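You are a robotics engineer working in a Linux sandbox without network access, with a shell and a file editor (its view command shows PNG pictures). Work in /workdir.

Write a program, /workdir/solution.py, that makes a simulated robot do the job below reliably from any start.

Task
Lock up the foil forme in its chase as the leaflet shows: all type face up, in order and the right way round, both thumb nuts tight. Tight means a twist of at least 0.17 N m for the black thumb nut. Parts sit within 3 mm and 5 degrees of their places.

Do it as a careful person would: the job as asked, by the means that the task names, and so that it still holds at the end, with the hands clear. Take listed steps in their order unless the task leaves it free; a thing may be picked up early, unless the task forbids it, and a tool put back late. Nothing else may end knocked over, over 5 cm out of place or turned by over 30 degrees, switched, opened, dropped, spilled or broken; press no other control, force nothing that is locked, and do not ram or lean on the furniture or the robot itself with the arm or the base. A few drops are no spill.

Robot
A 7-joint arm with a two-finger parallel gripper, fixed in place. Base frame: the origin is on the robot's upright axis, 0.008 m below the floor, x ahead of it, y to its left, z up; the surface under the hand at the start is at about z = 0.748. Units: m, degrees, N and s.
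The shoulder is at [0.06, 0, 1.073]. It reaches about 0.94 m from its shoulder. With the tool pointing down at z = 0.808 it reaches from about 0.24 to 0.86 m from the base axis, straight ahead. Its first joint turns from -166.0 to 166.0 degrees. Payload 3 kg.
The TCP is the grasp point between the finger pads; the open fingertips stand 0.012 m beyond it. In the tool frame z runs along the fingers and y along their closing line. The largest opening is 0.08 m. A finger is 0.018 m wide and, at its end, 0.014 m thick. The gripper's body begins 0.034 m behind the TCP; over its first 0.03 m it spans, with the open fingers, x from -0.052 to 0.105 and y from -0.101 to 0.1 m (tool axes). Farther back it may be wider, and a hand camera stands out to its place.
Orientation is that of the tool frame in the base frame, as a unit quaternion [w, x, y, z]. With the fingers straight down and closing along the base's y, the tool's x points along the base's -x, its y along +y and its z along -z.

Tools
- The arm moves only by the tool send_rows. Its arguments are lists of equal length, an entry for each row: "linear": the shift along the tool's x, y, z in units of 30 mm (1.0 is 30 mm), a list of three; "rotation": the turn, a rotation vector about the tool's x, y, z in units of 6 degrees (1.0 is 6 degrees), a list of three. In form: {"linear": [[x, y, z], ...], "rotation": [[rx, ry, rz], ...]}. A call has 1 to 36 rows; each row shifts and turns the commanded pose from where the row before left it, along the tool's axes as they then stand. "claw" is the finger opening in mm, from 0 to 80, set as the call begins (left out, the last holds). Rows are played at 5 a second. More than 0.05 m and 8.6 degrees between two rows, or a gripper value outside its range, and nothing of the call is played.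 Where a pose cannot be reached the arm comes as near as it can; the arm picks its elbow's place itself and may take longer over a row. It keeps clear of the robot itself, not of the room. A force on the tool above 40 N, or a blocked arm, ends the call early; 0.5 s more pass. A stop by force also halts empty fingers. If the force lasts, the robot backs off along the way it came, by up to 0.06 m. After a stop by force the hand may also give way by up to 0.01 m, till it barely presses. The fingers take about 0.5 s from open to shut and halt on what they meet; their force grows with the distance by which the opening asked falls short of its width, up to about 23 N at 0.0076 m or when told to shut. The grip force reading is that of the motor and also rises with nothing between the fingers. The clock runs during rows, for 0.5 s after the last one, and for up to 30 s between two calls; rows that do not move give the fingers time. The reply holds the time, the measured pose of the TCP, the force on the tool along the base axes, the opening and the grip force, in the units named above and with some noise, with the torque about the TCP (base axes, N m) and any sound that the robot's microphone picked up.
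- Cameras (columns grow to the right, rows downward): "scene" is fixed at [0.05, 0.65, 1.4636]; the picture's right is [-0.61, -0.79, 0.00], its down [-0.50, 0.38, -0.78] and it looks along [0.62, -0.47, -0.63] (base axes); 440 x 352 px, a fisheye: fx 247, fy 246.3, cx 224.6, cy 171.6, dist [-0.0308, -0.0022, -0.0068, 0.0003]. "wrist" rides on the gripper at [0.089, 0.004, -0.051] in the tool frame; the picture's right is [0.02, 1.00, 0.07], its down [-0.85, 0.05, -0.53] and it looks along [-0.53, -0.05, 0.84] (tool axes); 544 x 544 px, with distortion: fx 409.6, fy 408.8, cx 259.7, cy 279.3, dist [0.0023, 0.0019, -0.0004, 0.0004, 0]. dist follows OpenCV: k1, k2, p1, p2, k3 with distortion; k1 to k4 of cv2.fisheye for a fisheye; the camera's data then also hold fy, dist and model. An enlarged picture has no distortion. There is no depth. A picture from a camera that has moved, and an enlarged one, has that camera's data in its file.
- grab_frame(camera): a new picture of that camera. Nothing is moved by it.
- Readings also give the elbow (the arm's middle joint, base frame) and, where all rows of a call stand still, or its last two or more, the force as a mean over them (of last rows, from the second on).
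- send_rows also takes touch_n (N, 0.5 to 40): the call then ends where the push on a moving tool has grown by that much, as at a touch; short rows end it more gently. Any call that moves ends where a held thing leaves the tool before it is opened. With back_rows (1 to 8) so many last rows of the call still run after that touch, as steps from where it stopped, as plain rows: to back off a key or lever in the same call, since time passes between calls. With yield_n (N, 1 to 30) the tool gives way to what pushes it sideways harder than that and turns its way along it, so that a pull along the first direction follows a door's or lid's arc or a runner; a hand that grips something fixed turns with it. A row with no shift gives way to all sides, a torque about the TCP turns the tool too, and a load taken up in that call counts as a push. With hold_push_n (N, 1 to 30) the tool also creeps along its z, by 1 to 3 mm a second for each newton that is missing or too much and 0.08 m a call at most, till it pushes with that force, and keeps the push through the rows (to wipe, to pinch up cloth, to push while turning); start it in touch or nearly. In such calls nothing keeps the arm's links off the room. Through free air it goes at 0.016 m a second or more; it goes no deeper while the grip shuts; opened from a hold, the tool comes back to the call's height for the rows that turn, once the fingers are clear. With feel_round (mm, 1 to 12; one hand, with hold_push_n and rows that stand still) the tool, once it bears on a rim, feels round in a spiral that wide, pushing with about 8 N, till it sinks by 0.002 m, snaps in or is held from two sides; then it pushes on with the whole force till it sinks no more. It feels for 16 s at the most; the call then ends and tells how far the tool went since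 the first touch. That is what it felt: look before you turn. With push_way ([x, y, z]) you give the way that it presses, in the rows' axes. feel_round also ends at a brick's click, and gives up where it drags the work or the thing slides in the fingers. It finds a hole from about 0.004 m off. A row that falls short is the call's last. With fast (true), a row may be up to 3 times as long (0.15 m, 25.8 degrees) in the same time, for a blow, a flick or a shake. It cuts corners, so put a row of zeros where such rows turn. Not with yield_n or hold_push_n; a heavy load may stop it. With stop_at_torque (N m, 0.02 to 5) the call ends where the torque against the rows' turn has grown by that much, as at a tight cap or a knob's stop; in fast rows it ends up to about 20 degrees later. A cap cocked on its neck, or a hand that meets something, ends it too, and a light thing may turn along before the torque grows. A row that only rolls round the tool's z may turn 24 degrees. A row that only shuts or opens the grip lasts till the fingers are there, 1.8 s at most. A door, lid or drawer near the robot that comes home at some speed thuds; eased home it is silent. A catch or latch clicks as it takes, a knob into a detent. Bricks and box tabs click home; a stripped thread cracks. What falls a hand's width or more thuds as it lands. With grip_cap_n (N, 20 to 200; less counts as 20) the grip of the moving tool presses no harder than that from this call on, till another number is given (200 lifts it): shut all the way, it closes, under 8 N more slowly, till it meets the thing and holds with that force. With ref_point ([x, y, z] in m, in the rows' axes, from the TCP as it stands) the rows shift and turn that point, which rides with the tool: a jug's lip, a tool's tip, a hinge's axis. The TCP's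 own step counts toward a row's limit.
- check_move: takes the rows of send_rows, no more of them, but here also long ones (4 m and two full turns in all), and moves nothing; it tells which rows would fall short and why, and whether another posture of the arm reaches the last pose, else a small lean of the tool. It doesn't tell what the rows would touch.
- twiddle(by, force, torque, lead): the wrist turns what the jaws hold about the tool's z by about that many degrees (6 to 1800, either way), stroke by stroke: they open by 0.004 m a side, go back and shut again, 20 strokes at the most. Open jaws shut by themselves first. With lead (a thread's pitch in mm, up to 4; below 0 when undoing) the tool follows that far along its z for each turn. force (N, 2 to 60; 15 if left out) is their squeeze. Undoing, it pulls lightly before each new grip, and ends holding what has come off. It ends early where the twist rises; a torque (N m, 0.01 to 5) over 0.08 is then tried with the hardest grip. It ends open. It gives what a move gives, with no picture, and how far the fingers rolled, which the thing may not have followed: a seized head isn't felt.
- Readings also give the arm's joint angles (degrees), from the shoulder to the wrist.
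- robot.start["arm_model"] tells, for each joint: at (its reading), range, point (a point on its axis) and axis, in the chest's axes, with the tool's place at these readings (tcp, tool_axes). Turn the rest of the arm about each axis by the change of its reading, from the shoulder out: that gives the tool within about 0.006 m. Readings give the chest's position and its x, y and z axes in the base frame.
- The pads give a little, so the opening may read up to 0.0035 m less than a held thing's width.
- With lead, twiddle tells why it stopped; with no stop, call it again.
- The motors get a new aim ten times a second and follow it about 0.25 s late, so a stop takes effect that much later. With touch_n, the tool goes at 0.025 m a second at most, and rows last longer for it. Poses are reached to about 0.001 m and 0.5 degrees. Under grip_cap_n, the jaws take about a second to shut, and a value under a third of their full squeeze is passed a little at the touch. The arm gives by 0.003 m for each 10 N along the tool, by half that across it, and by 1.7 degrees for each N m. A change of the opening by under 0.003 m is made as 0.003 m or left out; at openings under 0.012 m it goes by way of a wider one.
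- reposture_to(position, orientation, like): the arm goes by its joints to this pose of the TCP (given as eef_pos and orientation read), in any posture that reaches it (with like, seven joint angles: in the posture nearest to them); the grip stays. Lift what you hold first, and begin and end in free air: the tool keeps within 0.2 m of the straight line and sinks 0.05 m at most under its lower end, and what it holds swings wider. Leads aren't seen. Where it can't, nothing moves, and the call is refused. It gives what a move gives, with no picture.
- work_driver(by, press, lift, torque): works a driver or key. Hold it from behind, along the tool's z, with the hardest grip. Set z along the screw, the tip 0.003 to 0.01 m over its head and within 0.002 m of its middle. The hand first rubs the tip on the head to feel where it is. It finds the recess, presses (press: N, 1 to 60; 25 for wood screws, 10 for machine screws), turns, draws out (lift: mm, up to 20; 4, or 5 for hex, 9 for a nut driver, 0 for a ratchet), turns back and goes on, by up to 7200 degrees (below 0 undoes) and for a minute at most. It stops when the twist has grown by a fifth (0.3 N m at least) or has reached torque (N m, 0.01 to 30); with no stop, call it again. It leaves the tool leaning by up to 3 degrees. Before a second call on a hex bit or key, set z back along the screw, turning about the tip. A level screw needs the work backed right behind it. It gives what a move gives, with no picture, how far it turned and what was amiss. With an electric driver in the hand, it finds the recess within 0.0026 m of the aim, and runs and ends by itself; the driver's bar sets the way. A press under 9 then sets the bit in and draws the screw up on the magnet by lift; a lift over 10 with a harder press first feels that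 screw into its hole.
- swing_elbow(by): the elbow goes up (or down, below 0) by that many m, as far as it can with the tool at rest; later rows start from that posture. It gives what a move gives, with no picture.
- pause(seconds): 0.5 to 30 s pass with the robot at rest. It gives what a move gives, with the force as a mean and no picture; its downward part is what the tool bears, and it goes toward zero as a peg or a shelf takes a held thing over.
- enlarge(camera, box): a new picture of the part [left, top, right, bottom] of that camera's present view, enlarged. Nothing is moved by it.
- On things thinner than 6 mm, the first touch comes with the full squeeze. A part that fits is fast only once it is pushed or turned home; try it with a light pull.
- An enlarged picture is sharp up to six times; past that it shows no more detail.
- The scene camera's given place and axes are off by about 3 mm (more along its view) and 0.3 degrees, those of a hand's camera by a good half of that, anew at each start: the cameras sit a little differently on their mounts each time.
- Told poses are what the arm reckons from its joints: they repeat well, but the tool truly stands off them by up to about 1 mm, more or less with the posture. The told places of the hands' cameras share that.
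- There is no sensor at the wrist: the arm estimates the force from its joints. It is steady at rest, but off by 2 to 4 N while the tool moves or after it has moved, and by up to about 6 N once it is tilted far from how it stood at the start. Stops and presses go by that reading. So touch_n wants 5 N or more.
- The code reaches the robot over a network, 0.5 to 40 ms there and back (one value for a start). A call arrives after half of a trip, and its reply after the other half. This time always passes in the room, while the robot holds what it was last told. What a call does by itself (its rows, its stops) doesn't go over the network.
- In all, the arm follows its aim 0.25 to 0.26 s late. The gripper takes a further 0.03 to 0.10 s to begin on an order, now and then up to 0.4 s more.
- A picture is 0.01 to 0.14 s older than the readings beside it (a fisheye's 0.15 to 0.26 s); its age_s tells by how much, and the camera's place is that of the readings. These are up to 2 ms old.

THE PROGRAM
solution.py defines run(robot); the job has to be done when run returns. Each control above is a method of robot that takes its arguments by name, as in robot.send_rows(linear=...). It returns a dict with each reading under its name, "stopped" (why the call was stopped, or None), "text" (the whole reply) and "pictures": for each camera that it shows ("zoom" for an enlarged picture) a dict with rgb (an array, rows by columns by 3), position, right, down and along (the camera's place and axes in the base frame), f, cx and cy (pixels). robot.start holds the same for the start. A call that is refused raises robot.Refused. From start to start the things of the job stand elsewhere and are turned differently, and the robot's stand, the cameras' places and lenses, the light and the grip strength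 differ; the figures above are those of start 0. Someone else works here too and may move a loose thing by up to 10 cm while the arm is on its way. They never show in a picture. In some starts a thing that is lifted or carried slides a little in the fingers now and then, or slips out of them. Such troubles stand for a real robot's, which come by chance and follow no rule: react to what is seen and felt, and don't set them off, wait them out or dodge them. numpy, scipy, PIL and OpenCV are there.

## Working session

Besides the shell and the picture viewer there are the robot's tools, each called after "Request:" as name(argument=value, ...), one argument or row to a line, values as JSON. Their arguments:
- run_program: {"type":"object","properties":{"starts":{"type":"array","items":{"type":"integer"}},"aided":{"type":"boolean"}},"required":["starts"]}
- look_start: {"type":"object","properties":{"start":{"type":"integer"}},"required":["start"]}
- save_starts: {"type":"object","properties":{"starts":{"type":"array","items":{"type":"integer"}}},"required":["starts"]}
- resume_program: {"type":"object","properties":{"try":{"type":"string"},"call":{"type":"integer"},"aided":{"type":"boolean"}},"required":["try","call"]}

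Start 0 reads:
t: 0.0
eef_pos: [0.4831, 0.0417, 1.0509]
orientation: [-0.001, 0.0, 1.0, 0.0]
force: [0.0, 0.0, 0.0]
torque: [0.0, 0.0, 0.0]
gripper_width: 0.0799
grasp_force: 0.0
joint angles: [4.4, -19.8, 1.2, 142.9, 0.5, 57.0, 5.3]
elbow: [0.0309, -0.0002, 1.398]
chest position: [0.0, 0.0001, 1.0729]
chest axes: [[1.0, 0.0, 0.0], [0.0, 1.0, 0.0], [0.0, 0.0, 1.0]]
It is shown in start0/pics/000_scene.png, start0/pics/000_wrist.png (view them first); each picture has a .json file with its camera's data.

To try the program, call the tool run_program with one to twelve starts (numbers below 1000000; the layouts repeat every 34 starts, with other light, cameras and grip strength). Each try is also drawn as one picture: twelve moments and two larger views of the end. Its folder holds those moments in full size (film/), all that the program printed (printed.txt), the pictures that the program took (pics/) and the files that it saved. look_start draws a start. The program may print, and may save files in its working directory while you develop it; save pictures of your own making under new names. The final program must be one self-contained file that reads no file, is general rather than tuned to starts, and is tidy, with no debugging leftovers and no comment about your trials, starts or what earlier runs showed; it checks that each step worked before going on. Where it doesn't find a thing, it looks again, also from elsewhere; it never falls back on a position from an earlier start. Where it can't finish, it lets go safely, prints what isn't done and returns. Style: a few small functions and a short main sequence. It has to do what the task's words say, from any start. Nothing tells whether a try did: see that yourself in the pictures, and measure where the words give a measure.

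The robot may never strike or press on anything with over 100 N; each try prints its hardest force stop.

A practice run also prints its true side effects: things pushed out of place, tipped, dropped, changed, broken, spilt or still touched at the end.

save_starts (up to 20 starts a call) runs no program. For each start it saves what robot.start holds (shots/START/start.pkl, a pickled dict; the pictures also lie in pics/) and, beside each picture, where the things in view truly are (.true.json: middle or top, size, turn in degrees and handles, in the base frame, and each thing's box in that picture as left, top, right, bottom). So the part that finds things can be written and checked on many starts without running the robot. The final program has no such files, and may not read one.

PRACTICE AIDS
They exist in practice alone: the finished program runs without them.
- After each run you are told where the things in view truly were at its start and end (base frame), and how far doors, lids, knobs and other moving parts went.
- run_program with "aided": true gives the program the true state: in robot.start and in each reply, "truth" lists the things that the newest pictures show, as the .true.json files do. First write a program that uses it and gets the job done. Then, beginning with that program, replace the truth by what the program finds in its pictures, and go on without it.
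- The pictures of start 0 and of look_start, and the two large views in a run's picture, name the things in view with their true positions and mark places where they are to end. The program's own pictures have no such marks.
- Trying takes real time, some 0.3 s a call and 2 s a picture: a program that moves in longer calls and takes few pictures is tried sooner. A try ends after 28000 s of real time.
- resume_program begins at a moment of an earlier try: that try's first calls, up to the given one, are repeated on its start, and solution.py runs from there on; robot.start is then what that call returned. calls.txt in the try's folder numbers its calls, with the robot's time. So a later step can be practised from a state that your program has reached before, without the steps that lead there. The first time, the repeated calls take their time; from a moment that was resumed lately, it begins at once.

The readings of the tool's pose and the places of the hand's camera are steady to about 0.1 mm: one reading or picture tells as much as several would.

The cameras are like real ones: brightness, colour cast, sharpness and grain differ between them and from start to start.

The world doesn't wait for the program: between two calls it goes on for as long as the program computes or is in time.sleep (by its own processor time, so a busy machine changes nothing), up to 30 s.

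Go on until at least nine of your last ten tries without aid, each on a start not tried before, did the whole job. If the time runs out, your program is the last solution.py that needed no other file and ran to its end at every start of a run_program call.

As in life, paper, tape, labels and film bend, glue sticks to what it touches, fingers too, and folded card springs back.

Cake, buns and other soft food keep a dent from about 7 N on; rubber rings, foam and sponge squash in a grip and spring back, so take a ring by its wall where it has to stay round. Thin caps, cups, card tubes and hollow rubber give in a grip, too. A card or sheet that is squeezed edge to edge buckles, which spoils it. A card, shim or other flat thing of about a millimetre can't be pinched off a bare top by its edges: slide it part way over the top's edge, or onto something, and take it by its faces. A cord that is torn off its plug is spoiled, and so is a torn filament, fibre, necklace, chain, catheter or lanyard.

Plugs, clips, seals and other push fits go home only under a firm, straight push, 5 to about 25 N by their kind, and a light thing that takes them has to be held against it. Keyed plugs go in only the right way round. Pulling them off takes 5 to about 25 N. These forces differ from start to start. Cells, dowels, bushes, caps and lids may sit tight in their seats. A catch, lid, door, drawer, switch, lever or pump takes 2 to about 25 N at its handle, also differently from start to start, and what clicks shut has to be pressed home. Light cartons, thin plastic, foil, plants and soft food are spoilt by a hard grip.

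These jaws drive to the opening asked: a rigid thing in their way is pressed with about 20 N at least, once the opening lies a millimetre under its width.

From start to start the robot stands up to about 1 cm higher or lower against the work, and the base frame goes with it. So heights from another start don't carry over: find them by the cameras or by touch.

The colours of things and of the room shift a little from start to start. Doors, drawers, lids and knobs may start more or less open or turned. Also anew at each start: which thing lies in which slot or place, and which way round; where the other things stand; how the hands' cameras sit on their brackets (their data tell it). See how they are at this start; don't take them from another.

```bash
cd /workdir; ls -laR . | head -50; cat start0/pics/*.json; nproc; free -g; python3 -c "import cv2, scipy, numpy; print(cv2.__version__, scipy.__version__, numpy.__version__)"; pip list 2>/dev/null
```

```text
.:
total 16
drwxr-xr-x  4 agent agent 4096 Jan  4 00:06 .
drwxr-xr-x 22 root  root  4096 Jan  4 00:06 ..
drwxr-xr-x  2 agent agent 4096 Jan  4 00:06 pics
drwxr-xr-x  3 agent agent 4096 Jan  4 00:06 start0

./pics:
total 8
drwxr-xr-x 2 agent agent 4096 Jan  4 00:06 .
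drwxr-xr-x 4 agent agent 4096 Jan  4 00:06 ..

./start0:
total 12
drwxr-xr-x 3 agent agent 4096 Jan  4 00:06 .
drwxr-xr-x 4 agent agent 4096 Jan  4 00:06 ..
drwxr-xr-x 2 agent agent 4096 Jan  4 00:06 pics

./start0/pics:
total 672
drwxr-xr-x 2 agent agent   4096 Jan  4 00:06 .
drwxr-xr-x 3 agent agent   4096 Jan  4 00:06 ..
-rw-r--r-- 1 agent agent    273 Jan  1  1970 000_scene.json
-rw-r--r-- 1 agent agent 282410 Jan  1  1970 000_scene.png
-rw-r--r-- 1 agent agent    277 Jan  1  1970 000_wrist.json
-rw-r--r-- 1 agent agent 388346 Jan  1  1970 000_wrist.png
{"position": [0.05, 0.65, 1.4636], "right": [-0.6099, -0.7925, 0.0], "down": [-0.4982, 0.3834, -0.7777], "along": [0.6163, -0.4743, -0.6286], "f": 247.0, "cx": 224.6, "cy": 171.6, "fy": 246.3, "dist": [-0.0308, -0.0022, -0.0068, 0.0003], "model": "fisheye", "age_s": 0.204}{"position": [0.3948, 0.0456, 1.1032], "right": [-0.0203, 0.9972, -0.0729], "down": [0.8468, 0.0558, 0.529], "along": [0.5316, -0.0509, -0.8454], "f": 409.6, "cx": 259.7, "cy": 279.3, "fy": 408.8, "dist": [0.0023, 0.0019, -0.0004, 0.0004, 0], "model": "radial", "age_s": 0.089}2
               total        used        free      shared  buff/cache   available
Mem:               3           0           3           0           0           3
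Swap:              0           0           0
4.12.0 1.16.1 2.3.5
```

View /workdir/start0/pics/000_scene.png

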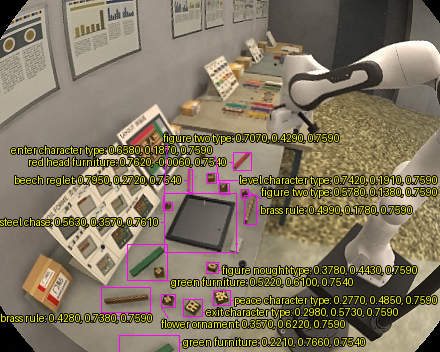

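View /workdir/start0/pics/000_wrist.png

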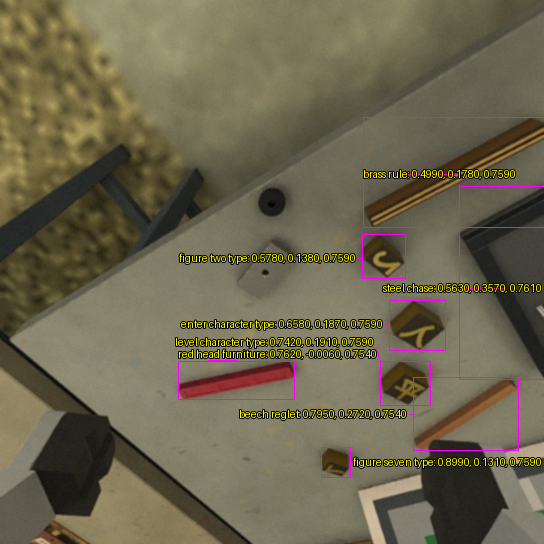

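Request:
save_starts(
  starts=[0,1,2,3,4,5,6,7,8,9,10,11,12,13,14,15,16,17,18,19],
)

```text
shots/0: start.pkl, pics/000_scene.true.json, pics/000_wrist.true.json
shots/1: start.pkl, pics/000_scene.true.json, pics/000_wrist.true.json
shots/2: start.pkl, pics/000_scene.true.json, pics/000_wrist.true.json
shots/3: start.pkl, pics/000_scene.true.json, pics/000_wrist.true.json
shots/4: start.pkl, pics/000_scene.true.json, pics/000_wrist.true.json
shots/5: start.pkl, pics/000_scene.true.json, pics/000_wrist.true.json
shots/6: start.pkl, pics/000_scene.true.json, pics/000_wrist.true.json
shots/7: start.pkl, pics/000_scene.true.json, pics/000_wrist.true.json
shots/8: start.pkl, pics/000_scene.true.json, pics/000_wrist.true.json
shots/9: start.pkl, pics/000_scene.true.json, pics/000_wrist.true.json
shots/10: start.pkl, pics/000_scene.true.json, pics/000_wrist.true.json
shots/11: start.pkl, pics/000_scene.true.json, pics/000_wrist.true.json
shots/12: start.pkl, pics/000_scene.true.json, pics/000_wrist.true.json
shots/13: start.pkl, pics/000_scene.true.json, pics/000_wrist.true.json
shots/14: start.pkl, pics/000_scene.true.json, pics/000_wrist.true.json
shots/15: start.pkl, pics/000_scene.true.json, pics/000_wrist.true.json
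shots/16: start.pkl, pics/000_scene.true.json, pics/000_wrist.true.json
shots/17: start.pkl, pics/000_scene.true.json, pics/000_wrist.true.json
shots/18: start.pkl, pics/000_scene.true.json, pics/000_wrist.true.json
shots/19: start.pkl, pics/000_scene.true.json, pics/000_wrist.true.json
```

```bash
cd /workdir; ls -R shots | head -30; ls pics | head
```

```text
shots:
0
1
10
11
12
13
14
15
16
17
18
19
2
3
4
5
6
7
8
9

shots/0:
pics
start.pkl

shots/0/pics:
000_scene.json
000_scene.png
000_scene.true.json
```

```bash
cd /workdir; cat shots/0/pics/000_scene.true.json; echo; cat shots/0/pics/000_wrist.true.json; echo; python3 -c "
import pickle
d=pickle.load(open('shots/0/start.pkl','rb'))
for k,v in d.items():
    if k!='pictures': print(k,repr(v))
for k,v in d['pictures'].items(): print(k,{a:(b if a!='rgb' else b.shape) for a,b in v.items()})
"
```

```text
{"time_s": 0.0, "things": [{"name": "steel chase", "centre": [0.563, 0.357, 0.761], "size": [0.228, 0.204, 0.026], "yaw": -51.0, "tilt": 0, "foot_top_z": [0.748, 0.774], "box": [164, 193, 236, 252]}, {"name": "red head furniture", "centre": [0.762, -0.006, 0.754], "size": [0.144, 0.018, 0.012], "yaw": -69.0, "tilt": 0, "foot_top_z": [0.748, 0.76], "box": [233, 152, 251, 170]}, {"name": "beech reglet", "centre": [0.795, 0.272, 0.754], "size": [0.144, 0.012, 0.012], "yaw": -33.0, "tilt": 0, "foot_top_z": [0.748, 0.76], "box": [188, 169, 192, 192]}, {"name": "green furniture", "centre": [0.221, 0.766, 0.754], "size": [0.144, 0.024, 0.012], "yaw": 96.0, "tilt": 0, "foot_top_z": [0.748, 0.76], "box": [119, 335, 179, 381]}, {"name": "green furniture", "centre": [0.522, 0.61, 0.754], "size": [0.144, 0.024, 0.012], "yaw": 104.0, "tilt": 0, "foot_top_z": [0.748, 0.76], "box": [127, 244, 167, 280]}, {"name": "brass rule", "centre":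 [0.428, 0.738, 0.759], "size": [0.144, 0.012, 0.023], "yaw": -111.0, "tilt": 0, "foot_top_z": [0.748, 0.771], "box": [101, 287, 150, 312]}, {"name": "brass rule", "centre": [0.499, 0.178, 0.759], "size": [0.144, 0.012, 0.023], "yaw": -55.0, "tilt": 0, "foot_top_z": [0.748, 0.771], "box": [244, 195, 256, 224]}, {"name": "peace character type", "centre": [0.277, 0.485, 0.759], "size": [0.036, 0.036, 0.023], "yaw": -17.0, "tilt": 0, "foot_top_z": [0.748, 0.771], "box": [213, 290, 230, 305]}, {"name": "level character type", "centre": [0.742, 0.191, 0.759], "size": [0.036, 0.036, 0.023], "yaw": 62.0, "tilt": 0, "foot_top_z": [0.748, 0.771], "box": [207, 173, 216, 183]}, {"name": "enter character type", "centre": [0.658, 0.187, 0.759], "size": [0.036, 0.036, 0.023], "yaw": 59.0, "tilt": 0, "foot_top_z": [0.748, 0.771], "box": [219, 183, 229, 194]}, {"name": "exit character type", "centre": [0.298, 0.573, 0.759], "size": [0.036, 0.036, 0.023], "yaw": 110.0, "tilt": 0, "foot_top_z": [0.748, 0.771], "box": [183, 299, 202, 316]}, {"name": "flower ornament", "centre": [0.357, 0.622, 0.759], "size": [0.028, 0.03, 0.023], "yaw": 134.0, "tilt": 0, "foot_top_z": [0.748, 0.771], "box": [161, 294, 175, 307]}, {"name": "figure seven type", "centre": [0.899, 0.131, 0.759], "size": [0.022, 0.03, 0.023], "yaw": 159.0, "tilt": 0, "foot_top_z": [0.748, 0.771]}, {"name": "figure two type", "centre": [0.707, 0.429, 0.759], "size": [0.022, 0.03, 0.023], "yaw": 149.0, "tilt": 0, "foot_top_z": [0.748, 0.771], "box": [163, 202, 172, 210]}, {"name": "figure nought type", "centre": [0.378, 0.443, 0.759], "size": [0.022, 0.03, 0.023], "yaw": -56.0, "tilt": 0, "foot_top_z": [0.748, 0.771], "box": [206, 262, 218, 273]}, {"name": "figure two type", "centre": [0.578, 0.138, 0.759], "size": [0.022, 0.03,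 0.023], "yaw": 143.0, "tilt": 0, "foot_top_z": [0.748, 0.771], "box": [241, 189, 248, 198]}]}
{"time_s": 0.0, "things": [{"name": "steel chase", "centre": [0.563, 0.357, 0.761], "size": [0.228, 0.204, 0.026], "yaw": -51.0, "tilt": 0, "foot_top_z": [0.748, 0.774], "box": [459, 186, 547, 379]}, {"name": "red head furniture", "centre": [0.762, -0.006, 0.754], "size": [0.144, 0.018, 0.012], "yaw": -69.0, "tilt": 0, "foot_top_z": [0.748, 0.76], "box": [178, 361, 294, 399]}, {"name": "beech reglet", "centre": [0.795, 0.272, 0.754], "size": [0.144, 0.012, 0.012], "yaw": -33.0, "tilt": 0, "foot_top_z": [0.748, 0.76], "box": [413, 377, 518, 450]}, {"name": "green furniture", "centre": [0.221, 0.766, 0.754], "size": [0.144, 0.024, 0.012], "yaw": 96.0, "tilt": 0, "foot_top_z": [0.748, 0.76]}, {"name": "green furniture", "centre": [0.522, 0.61, 0.754], "size": [0.144, 0.024, 0.012], "yaw": 104.0, "tilt": 0, "foot_top_z": [0.748, 0.76]}, {"name": "brass rule", "centre": [0.428, 0.738, 0.759], "size": [0.144, 0.012, 0.023], "yaw": -111.0, "tilt": 0, "foot_top_z": [0.748, 0.771]}, {"name": "brass rule", "centre": [0.499, 0.178, 0.759], "size": [0.144, 0.012, 0.023], "yaw": -55.0, "tilt": 0, "foot_top_z": [0.748, 0.771], "box": [363, 117, 547, 227]}, {"name": "peace character type", "centre": [0.277, 0.485, 0.759], "size": [0.036, 0.036, 0.023], "yaw": -17.0, "tilt": 0, "foot_top_z": [0.748, 0.771]}, {"name": "level character type", "centre": [0.742, 0.191, 0.759], "size": [0.036, 0.036, 0.023], "yaw": 62.0, "tilt": 0, "foot_top_z": [0.748, 0.771], "box": [380, 361, 430, 405]}, {"name": "enter character type", "centre": [0.658, 0.187, 0.759], "size": [0.036, 0.036, 0.023], "yaw": 59.0, "tilt": 0, "foot_top_z": [0.748, 0.771], "box": [389, 300, 445, 350]}, {"name": "exit character type",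 "centre": [0.298, 0.573, 0.759], "size": [0.036, 0.036, 0.023], "yaw": 110.0, "tilt": 0, "foot_top_z": [0.748, 0.771]}, {"name": "flower ornament", "centre": [0.357, 0.622, 0.759], "size": [0.028, 0.03, 0.023], "yaw": 134.0, "tilt": 0, "foot_top_z": [0.748, 0.771]}, {"name": "figure seven type", "centre": [0.899, 0.131, 0.759], "size": [0.022, 0.03, 0.023], "yaw": 159.0, "tilt": 0, "foot_top_z": [0.748, 0.771], "box": [321, 447, 350, 477]}, {"name": "figure two type", "centre": [0.707, 0.429, 0.759], "size": [0.022, 0.03, 0.023], "yaw": 149.0, "tilt": 0, "foot_top_z": [0.748, 0.771]}, {"name": "figure nought type", "centre": [0.378, 0.443, 0.759], "size": [0.022, 0.03, 0.023], "yaw": -56.0, "tilt": 0, "foot_top_z": [0.748, 0.771]}, {"name": "figure two type", "centre": [0.578, 0.138, 0.759], "size": [0.022, 0.03, 0.023], "yaw": 143.0, "tilt": 0, "foot_top_z": [0.748, 0.771], "box": [362, 234, 405, 278]}]}
stopped None
text 't: 0.0\neef_pos: [0.4831, 0.0417, 1.0509]\norientation: [-0.001, 0.0, 1.0, 0.0]\nforce: [0.0, 0.0, 0.0]\ntorque: [0.0, 0.0, 0.0]\ngripper_width: 0.0799\ngrasp_force: 0.0\njoint angles: [4.4, -19.8, 1.2, 142.9, 0.5, 57.0, 5.3]\nelbow: [0.0309, -0.0002, 1.398]\nchest position: [0.0, 0.0001, 1.0729]\nchest axes: [[1.0, 0.0, 0.0], [0.0, 1.0, 0.0], [0.0, 0.0, 1.0]]'
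t 0.0
eef_pos [0.4831, 0.0417, 1.0509]
orientation [-0.001, 0.0, 1.0, 0.0]
force [0.0, 0.0, 0.0]
torque [0.0, 0.0, 0.0]
gripper_width 0.0799
grasp_force 0.0
joint angles [4.4, -19.8, 1.2, 142.9, 0.5, 57.0, 5.3]
elbow [0.0309, -0.0002, 1.398]
chest position [0.0, 0.0001, 1.0729]
chest axes [[1.0, 0.0, 0.0], [0.0, 1.0, 0.0], [0.0, 0.0, 1.0]]
arm_model {'at': [4.36, -19.79, 1.23, 142.86, 0.5, 56.98, 5.29], 'range': [[-164.0, 164.0], [-99.0, 99.0], [-164.0, 164.0], [6.0, 174.0], [-164.0, 164.0], [-33.0, 179.0], [-209.0, 119.0]], 'point': [[0.06, 0.0, 0.0], [0.06, 0.0, 0.0], [-0.0467, -0.0081, 0.2973], [0.0306, -0.0005, 0.3253], [0.3958, 0.0338, 0.1848], [0.3958, 0.0338, 0.1848], [0.4833, 0.0418, 0.0778]], 'axis': [[0.0, 0.0, 1.0], [-0.076, 0.9971, 0.0], [-0.3376, -0.0257, 0.941], [-0.0962, 0.9953, -0.0073], [0.8345, 0.0767, -0.5457], [-0.0914, 0.9958, 0.0001], [-0.0009, 0.0, -1.0]], 'slides': [False, False, False, False, False, False, False], 'tcp': [0.4832, 0.0418, -0.0222], 'tool_axes': [[-1.0, 0.0008, 0.0009], [0.0008, 1.0, 0.0], [-0.0009, 0.0, -1.0]]}
scene {'position': array([0.05  , 0.65  , 1.4636]), 'right': array([-0.6099, -0.7925,  0.    ]), 'down': array([-0.4982,  0.3834, -0.7777]), 'along': array([ 0.6163, -0.4743, -0.6286]), 'f': 247.0, 'cx': 224.6, 'cy': 171.6, 'fy': 246.3, 'dist': array([-0.0308, -0.0022, -0.0068,  0.0003]), 'model': 'fisheye', 'age_s': 0.204, 'rgb': (352, 440, 3)}
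wrist {'position': array([0.3948, 0.0456, 1.1032]), 'right': array([-0.0203,  0.9972, -0.0729]), 'down': array([0.8468, 0.0558, 0.529 ]), 'along': array([ 0.5316, -0.0509, -0.8454]), 'f': 409.6, 'cx': 259.7, 'cy': 279.3, 'fy': 408.8, 'dist': array([ 0.0023,  0.0019, -0.0004,  0.0004,  0.    ]), 'model': 'radial', 'age_s': 0.089, 'rgb': (544, 544, 3)}
```

View /workdir/shots/0/pics/000_scene.png

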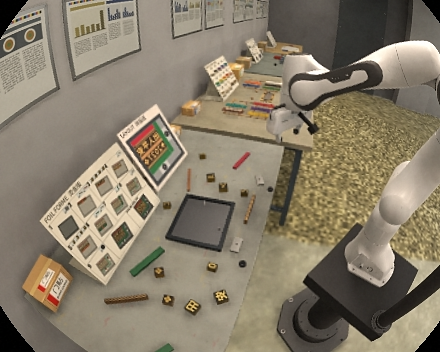

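```bash
cd /workdir; mkdir -p dev v; cat > dev/mont.py <<'E'
import sys,cv2,numpy as np
def mont(files,cols,out,scale=1.0,label=True):
    ims=[cv2.imread(f) if isinstance(f,str) else f for f in files]
    ims=[cv2.resize(i,None,fx=scale,fy=scale,interpolation=cv2.INTER_AREA if scale<1 else cv2.INTER_CUBIC) for i in ims]
    h=max(i.shape[0] for i in ims);w=max(i.shape[1] for i in ims)
    rows=(len(ims)+cols-1)//cols
    M=np.zeros((rows*h,cols*w,3),np.uint8)
    for k,i in enumerate(ims):
        if i.ndim==2:i=cv2.cvtColor(i,cv2.COLOR_GRAY2BGR)
        y,x=k//cols*h,k%cols*w
        M[y:y+i.shape[0],x:x+i.shape[1]]=i
        if label:cv2.putText(M,str(k),(x+4,y+16),0,0.55,(0,255,255),1)
    cv2.imwrite(out,M)
if __name__=='__main__':
    mont(sys.argv[4:],int(sys.argv[2]),sys.argv[1],float(sys.argv[3]))
E
python3 dev/mont.py v/m.png 4 1 $(for i in 0 1 2 3 4 5 6 7 8 9 10 11; do echo shots/$i/pics/000_scene.png; done)
cat > solution.py <<'E'
def run(robot):
    for box in ([30,130,170,290],[110,100,200,200],[150,180,260,280],[40,170,110,240],[80,140,150,210],[70,210,140,285],[100,180,170,250]):
        r=robot.enlarge(camera="scene",box=box)
        print(r['text'],{k:{a:(b if a!='rgb' else b.shape) for a,b in v.items()} for k,v in r['pictures'].items()})
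    r=robot.enlarge(camera="wrist",box=[210,170,330,310])
    print(r)
    r=robot.send_rows(linear=[[0,0,0]],rotation=[[0,0,0]])
    print(r)
E
```

```text
(no output)
```

View /workdir/v/m.png

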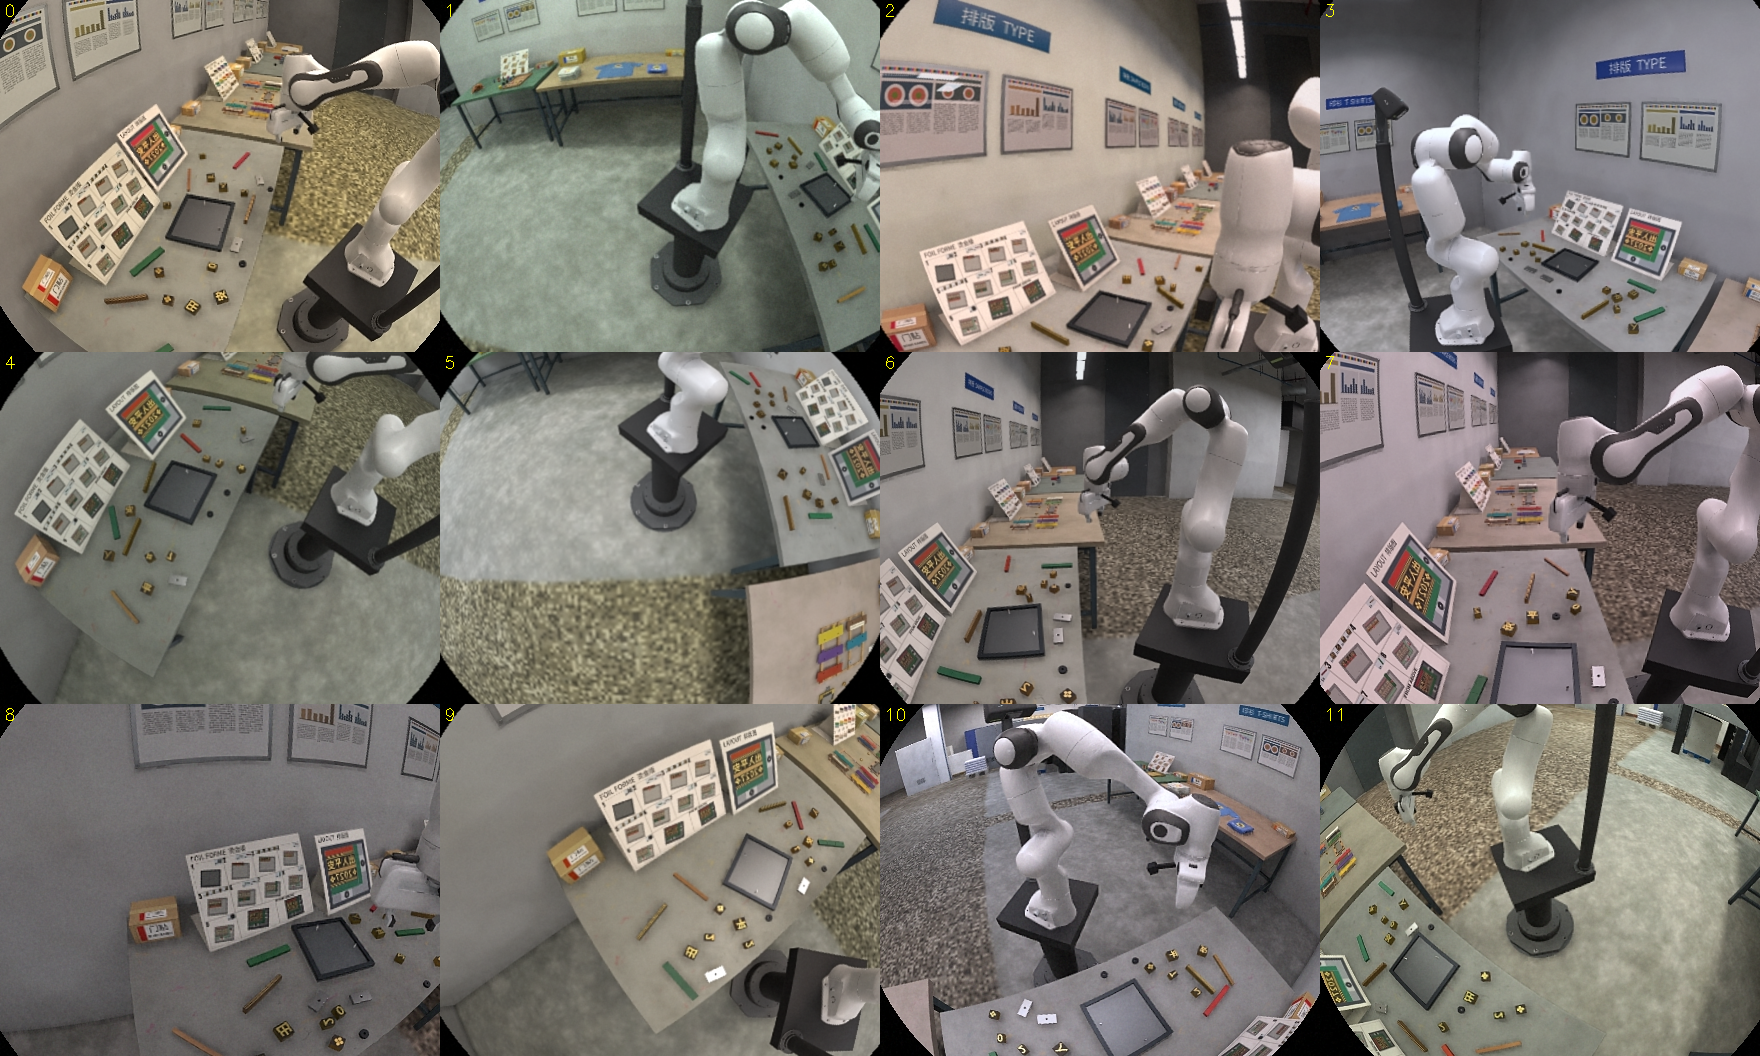

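Request:
run_program(
  starts=[0],
  aided=true,
)

```text
start 0: the program ran to its end; ended at 1 s after 9 calls; force stops 0; side effects: none; picture: runs/002_start0/film.png
truly, at the start (base frame, m): steel chase middle [0.563, 0.357, 0.761], turned -51.0 degrees; red head furniture middle [0.762, -0.006, 0.754], turned -69.0 degrees; beech reglet middle [0.795, 0.272, 0.754], turned -33.0 degrees; green furniture middle [0.221, 0.766, 0.754], turned 96.0 degrees; green furniture middle [0.522, 0.61, 0.754], turned 104.0 degrees; brass rule middle [0.428, 0.738, 0.759], turned -111.0 degrees; brass rule middle [0.499, 0.178, 0.759], turned -55.0 degrees; peace character type middle [0.277, 0.485, 0.759], turned -17.0 degrees; level character type middle [0.742, 0.191, 0.759], turned 62.0 degrees; enter character type middle [0.658, 0.187, 0.759], turned 59.0 degrees; exit character type middle [0.298, 0.573, 0.759], turned 110.0 degrees; flower ornament middle [0.357, 0.622, 0.759], turned 134.0 degrees; figure seven type middle [0.899, 0.131, 0.759], turned 159.0 degrees; figure two type middle [0.707, 0.429, 0.759], turned 149.0 degrees; figure nought type middle [0.378, 0.443, 0.759], turned -56.0 degrees; figure two type middle [0.578, 0.138, 0.759], turned 143.0 degrees
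truly, at the end (base frame, m): steel chase middle [0.563, 0.357, 0.761], turned -51.0 degrees; red head furniture middle [0.762, -0.006, 0.754], turned -69.0 degrees; beech reglet middle [0.795, 0.272, 0.754], turned -33.0 degrees; green furniture middle [0.221, 0.766, 0.754], turned 96.0 degrees; green furniture middle [0.522, 0.61, 0.754], turned 104.0 degrees; brass rule middle [0.428, 0.738, 0.759], turned -111.0 degrees; brass rule middle [0.499, 0.178, 0.759], turned -55.0 degrees; peace character type middle [0.277, 0.485, 0.759], turned -17.0 degrees; level character type middle [0.742, 0.191, 0.759], turned 62.0 degrees; enter character type middle [0.658, 0.187, 0.759], turned 59.0 degrees; exit character type middle [0.298, 0.573, 0.759], turned 110.0 degrees; flower ornament middle [0.357, 0.622, 0.759], turned 134.0 degrees; figure seven type middle [0.899, 0.131, 0.759], turned 159.0 degrees; figure two type middle [0.707, 0.429, 0.759], turned 149.0 degrees; figure nought type middle [0.378, 0.443, 0.759], turned -56.0 degrees; figure two type middle [0.578, 0.138, 0.759], turned 143.0 degrees
hest position': [0.0, 0.0001, 1.0729], 'chest axes': [[1.0, 0.0, 0.0], [0.0, 1.0, 0.0], [0.0, 0.0, 1.0]], 'truth': [{'name': 'steel chase', 'centre': [0.563, 0.357, 0.761], 'size': [0.228, 0.204, 0.026], 'yaw': -51.0, 'tilt': 0, 'foot_top_z': [0.748, 0.774]}, {'name': 'red head furniture', 'centre': [0.762, -0.006, 0.754], 'size': [0.144, 0.018, 0.012], 'yaw': -69.0, 'tilt': 0, 'foot_top_z': [0.748, 0.76]}, {'name': 'beech reglet', 'centre': [0.795, 0.272, 0.754], 'size': [0.144, 0.012, 0.012], 'yaw': -33.0, 'tilt': 0, 'foot_top_z': [0.748, 0.76]}, {'name': 'green furniture', 'centre': [0.221, 0.766, 0.754], 'size': [0.144, 0.024, 0.012], 'yaw': 96.0, 'tilt': 0,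 'foot_top_z': [0.748, 0.76]}, {'name': 'green furniture', 'centre': [0.522, 0.61, 0.754], 'size': [0.144, 0.024, 0.012], 'yaw': 104.0, 'tilt': 0, 'foot_top_z': [0.748, 0.76]}, {'name': 'brass rule', 'centre': [0.428, 0.738, 0.759], 'size': [0.144, 0.012, 0.023], 'yaw': -111.0, 'tilt': 0, 'foot_top_z': [0.748, 0.771]}, {'name': 'brass rule', 'centre': [0.499, 0.178, 0.759], 'size': [0.144, 0.012, 0.023], 'yaw': -55.0, 'tilt': 0, 'foot_top_z': [0.748, 0.771]}, {'name': 'peace character type', 'centre': [0.277, 0.485, 0.759], 'size': [0.036, 0.036, 0.023], 'yaw': -17.0, 'tilt': 0, 'foot_top_z': [0.748, 0.771]}, {'name': 'level character type', 'centre': [0.742, 0.191, 0.759], 'size': [0.036, 0.036, 0.023], 'yaw': 62.0, 'tilt': 0, 'foot_top_z': [0.748, 0.771]}, {'name': 'enter character type', 'centre': [0.658, 0.187, 0.759], 'size': [0.036, 0.036, 0.023], 'yaw': 59.0, 'tilt': 0, 'foot_top_z': [0.748, 0.771]}, {'name': 'exit character type', 'centre': [0.298, 0.573, 0.759], 'size': [0.036, 0.036, 0.023], 'yaw': 110.0, 'tilt': 0, 'foot_top_z': [0.748, 0.771]}, {'name': 'flower ornament', 'centre': [0.357, 0.622, 0.759], 'size': [0.028, 0.03, 0.023], 'yaw': 134.0, 'tilt': 0, 'foot_top_z': [0.748, 0.771]}, {'name': 'figure seven type', 'centre': [0.899, 0.131, 0.759], 'size': [0.022, 0.03, 0.023], 'yaw': 159.0, 'tilt': 0, 'foot_top_z': [0.748, 0.771]}, {'name': 'figure two type', 'centre': [0.707, 0.429, 0.759], 'size': [0.022, 0.03, 0.023], 'yaw': 149.0, 'tilt': 0, 'foot_top_z': [0.748, 0.771]}, {'name': 'figure nought type', 'centre': [0.378, 0.443, 0.759], 'size': [0.022, 0.03, 0.023], 'yaw': -56.0, 'tilt': 0, 'foot_top_z': [0.748, 0.771]}, {'name': 'figure two type', 'centre': [0.578, 0.138, 0.759], 'size': [0.022, 0.03, 0.023], 'yaw': 143.0, 'tilt': 0, 'foot_top_z': [0.748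, 0.771]}], 'pictures': {}}
```

```bash
cd /workdir; ls -R runs/002_start0; head -c 3000 runs/002_start0/printed.txt; cat runs/002_start0/calls.txt
```

```text
runs/002_start0:
calls.txt
film
film.png
pics
printed.txt
solution.py

runs/002_start0/film:
00_0s.png
01_0s.png
02_0s.png
03_0s.png
04_0s.png
05_0s.png
06_1s.png
07_1s.png
08_1s.png
09_1s.png
10_1s.png
11_1s.png

runs/002_start0/pics:
000_scene.json
000_scene.png
000_wrist.json
000_wrist.png
001_zoom.json
001_zoom.png
002_zoom.json
002_zoom.png
003_zoom.json
003_zoom.png
004_zoom.json
004_zoom.png
005_zoom.json
005_zoom.png
006_zoom.json
006_zoom.png
007_zoom.json
007_zoom.png
008_zoom.json
008_zoom.png
1.81 times; it has an f, cx and cy of its own {'zoom': {'position': array([0.05  , 0.65  , 1.4636]), 'right': array([-0.6099, -0.7925,  0.    ]), 'down': array([-0.4982,  0.3834, -0.7777]), 'along': array([ 0.6163, -0.4743, -0.6286]), 'f': 447.7, 'cx': 541.5, 'cy': 105.4, 'age_s': 0.19, 'rgb': (440, 440, 3)}}
3.92 times; it has an f, cx and cy of its own {'zoom': {'position': array([0.05  , 0.65  , 1.4636]), 'right': array([-0.6099, -0.7925,  0.    ]), 'down': array([-0.4982,  0.3834, -0.7777]), 'along': array([ 0.6163, -0.4743, -0.6286]), 'f': 969.1, 'cx': 522.1, 'cy': 317.5, 'age_s': 0.2, 'rgb': (440, 440, 3)}}
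3.60 times; it has an f, cx and cy of its own {'zoom': {'position': array([0.05  , 0.65  , 1.4636]), 'right': array([-0.6099, -0.7925,  0.    ]), 'down': array([-0.4982,  0.3834, -0.7777]), 'along': array([ 0.6163, -0.4743, -0.6286]), 'f': 890.3, 'cx': 301.1, 'cy': -14.9, 'age_s': 0.21, 'rgb': (440, 440, 3)}}
3.61 times; it has an f, cx and cy of its own {'zoom': {'position': array([0.05  , 0.65  , 1.4636]), 'right': array([-0.6099, -0.7925,  0.    ]), 'down': array([-0.4982,  0.3834, -0.7777]), 'along': array([ 0.6163, -0.4743, -0.6286]), 'f': 892.3, 'cx': 889.8, 'cy': 58.1, 'age_s': 0.197, 'rgb': (440, 440, 3)}}
4.85 times; it has an f, cx and cy of its own {'zoom': {'position': array([0.05  , 0.65  , 1.4636]), 'right': array([-0.6099, -0.7925,  0.    ]), 'down': array([-0.4982,  0.3834, -0.7777]), 'along': array([ 0.6163, -0.4743, -0.6286]), 'f': 1197.4, 'cx': 814.2, 'cy': 200.4, 'age_s': 0.207, 'rgb': (440, 440, 3)}}
3.88 times; it has an f, cx and cy of its own {'zoom': {'position': array([0.05  , 0.65  , 1.4636]), 'right': array([-0.6099, -0.7925,  0.    ]), 'down': array([-0.4982,  0.3834, -0.7777]), 'along': array([ 0.6163, -0.4743, -0.6286]), 'f': 958.5, 'cx': 786.1, 'cy': -148.5, 'age_s': 0.217, 'rgb': (440, 440, 3)}}
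4.98 times; it has an f, cx and cy of its own {'zoom': {'position': array([0.05  , 0.65  , 1.4636]), 'right': array([-0.6099, -0.7925,  0.    ]), 'down': array([-0.4982,  0.3834, -0.7777]), 'along': array([ 0.6163, -0.4743, -0.6286]), 'f': 1229.1, 'cx': 716.4, 'cy': -27.7, 'age_s': 0.193, 'rgb': (440, 440, 3)}}
{'stopped': None, 'text': '3.88 times; it has an f, cx and cy of its own', '3.88 times; it has an f, cx and cy of its own': '', 'truth': [{'name': 'steel chase', 'centre': [0.563, 0.357, 0.761], 'size': [0.228, 0.204, 0.026], 'yaw': -51.0, 'tilt': 0, 'foot_top_z': [0.748, 0.774]}, {'name': 'red head furniture', 'centre': [0.762, -0.006, 0.754], 'size': [0.144, 0.018, 0.012], 'yaw': -69.0, 'tilt': 0, 'foot_top_z': [0.748, 0.76]}, {'name': 'beech reglet', 'centre': [0.795, 0.272, 0.754], 'size': [0.144, 0.012, 0.012], 'yaw': -33.0, 'tilt': 0, 'foot_top_z': [0.748, 0.76]}, {'name': 'green furniture', 'centre': [0.221, 0.766, 0.754], 'size': [0.144, 0.024, 0.012], 'yaw': 96.0, 'tilt': 0, 'foot_top_z': [0.748, 0.76]}, {'name': 'green furniture', 'centre': [0.522, 0.61, 0.754], 'size': [0.144, 0.024, 0.012], 'yaw1 0.0 s enlarge
2 0.0 s enlarge
3 0.0 s enlarge
4 0.1 s enlarge
5 0.1 s enlarge
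6 0.1 s enlarge
7 0.1 s enlarge
8 0.1 s enlarge
9 0.8 s send_rows
```

View /workdir/runs/002_start0/film.png

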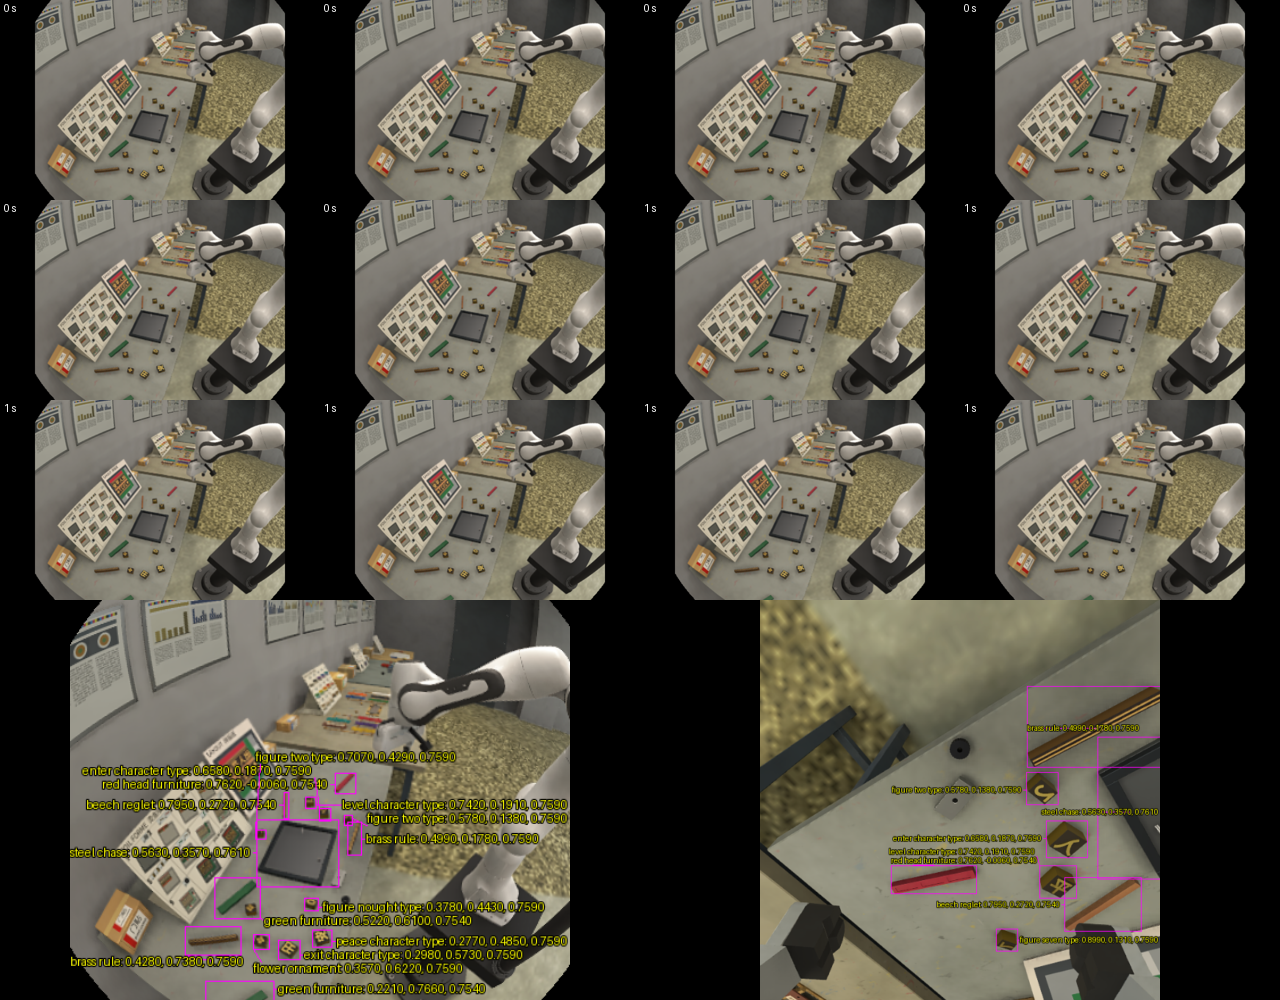

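```bash
cd /workdir; python3 dev/mont.py v/m.png 4 1 runs/002_start0/pics/00?_zoom.png; tail -n 1 runs/002_start0/printed.txt | head -c 1200
```

```text
{'stopped': None, 'text': "t: 0.8\neef_pos: [0.4831, 0.0418, 1.0508]\norientation: [-0.001, 0.0, 1.0, 0.0]\nforce: [0.0, 0.0, 0.0]\nmean force: [0.01, -0.01, 0.0]\ntorque: [0.0, 0.0, 0.0]\ngripper_width: 0.0799\ngrasp_force: 0.0\njoint angles: [4.4, -19.8, 1.2, 142.9, 0.5, 57.0, 5.3]\nelbow: [0.0309, -0.0002, 1.398]\njoints allow a turn about the tool's z of: [120.0, -260.0]\nchest position: [0.0, 0.0001, 1.0729]\nchest axes: [[1.0, 0.0, 0.0], [0.0, 1.0, 0.0], [0.0, 0.0, 1.0]]", 't': 0.8, 'eef_pos': [0.4831, 0.0418, 1.0508], 'orientation': [-0.001, 0.0, 1.0, 0.0], 'force': [0.0, 0.0, 0.0], 'mean force': [0.01, -0.01, 0.0], 'torque': [0.0, 0.0, 0.0], 'gripper_width': 0.0799, 'grasp_force': 0.0, 'joint angles': [4.4, -19.8, 1.2, 142.9, 0.5, 57.0, 5.3], 'elbow': [0.0309, -0.0002, 1.398], "joints allow a turn about the tool's z of": [120.0, -260.0], 'chest position': [0.0, 0.0001, 1.0729], 'chest axes': [[1.0, 0.0, 0.0], [0.0, 1.0, 0.0], [0.0, 0.0, 1.0]], 'truth': [{'name': 'steel chase', 'centre': [0.563, 0.357, 0.761], 'size': [0.228, 0.204, 0.026], 'yaw': -51.0, 'tilt': 0, 'foot_top_z': [0.748, 0.774]}, {'name': 'red head furniture', 'centre': [0.762, -0.006, 0.754], 'size': [0.144,
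```

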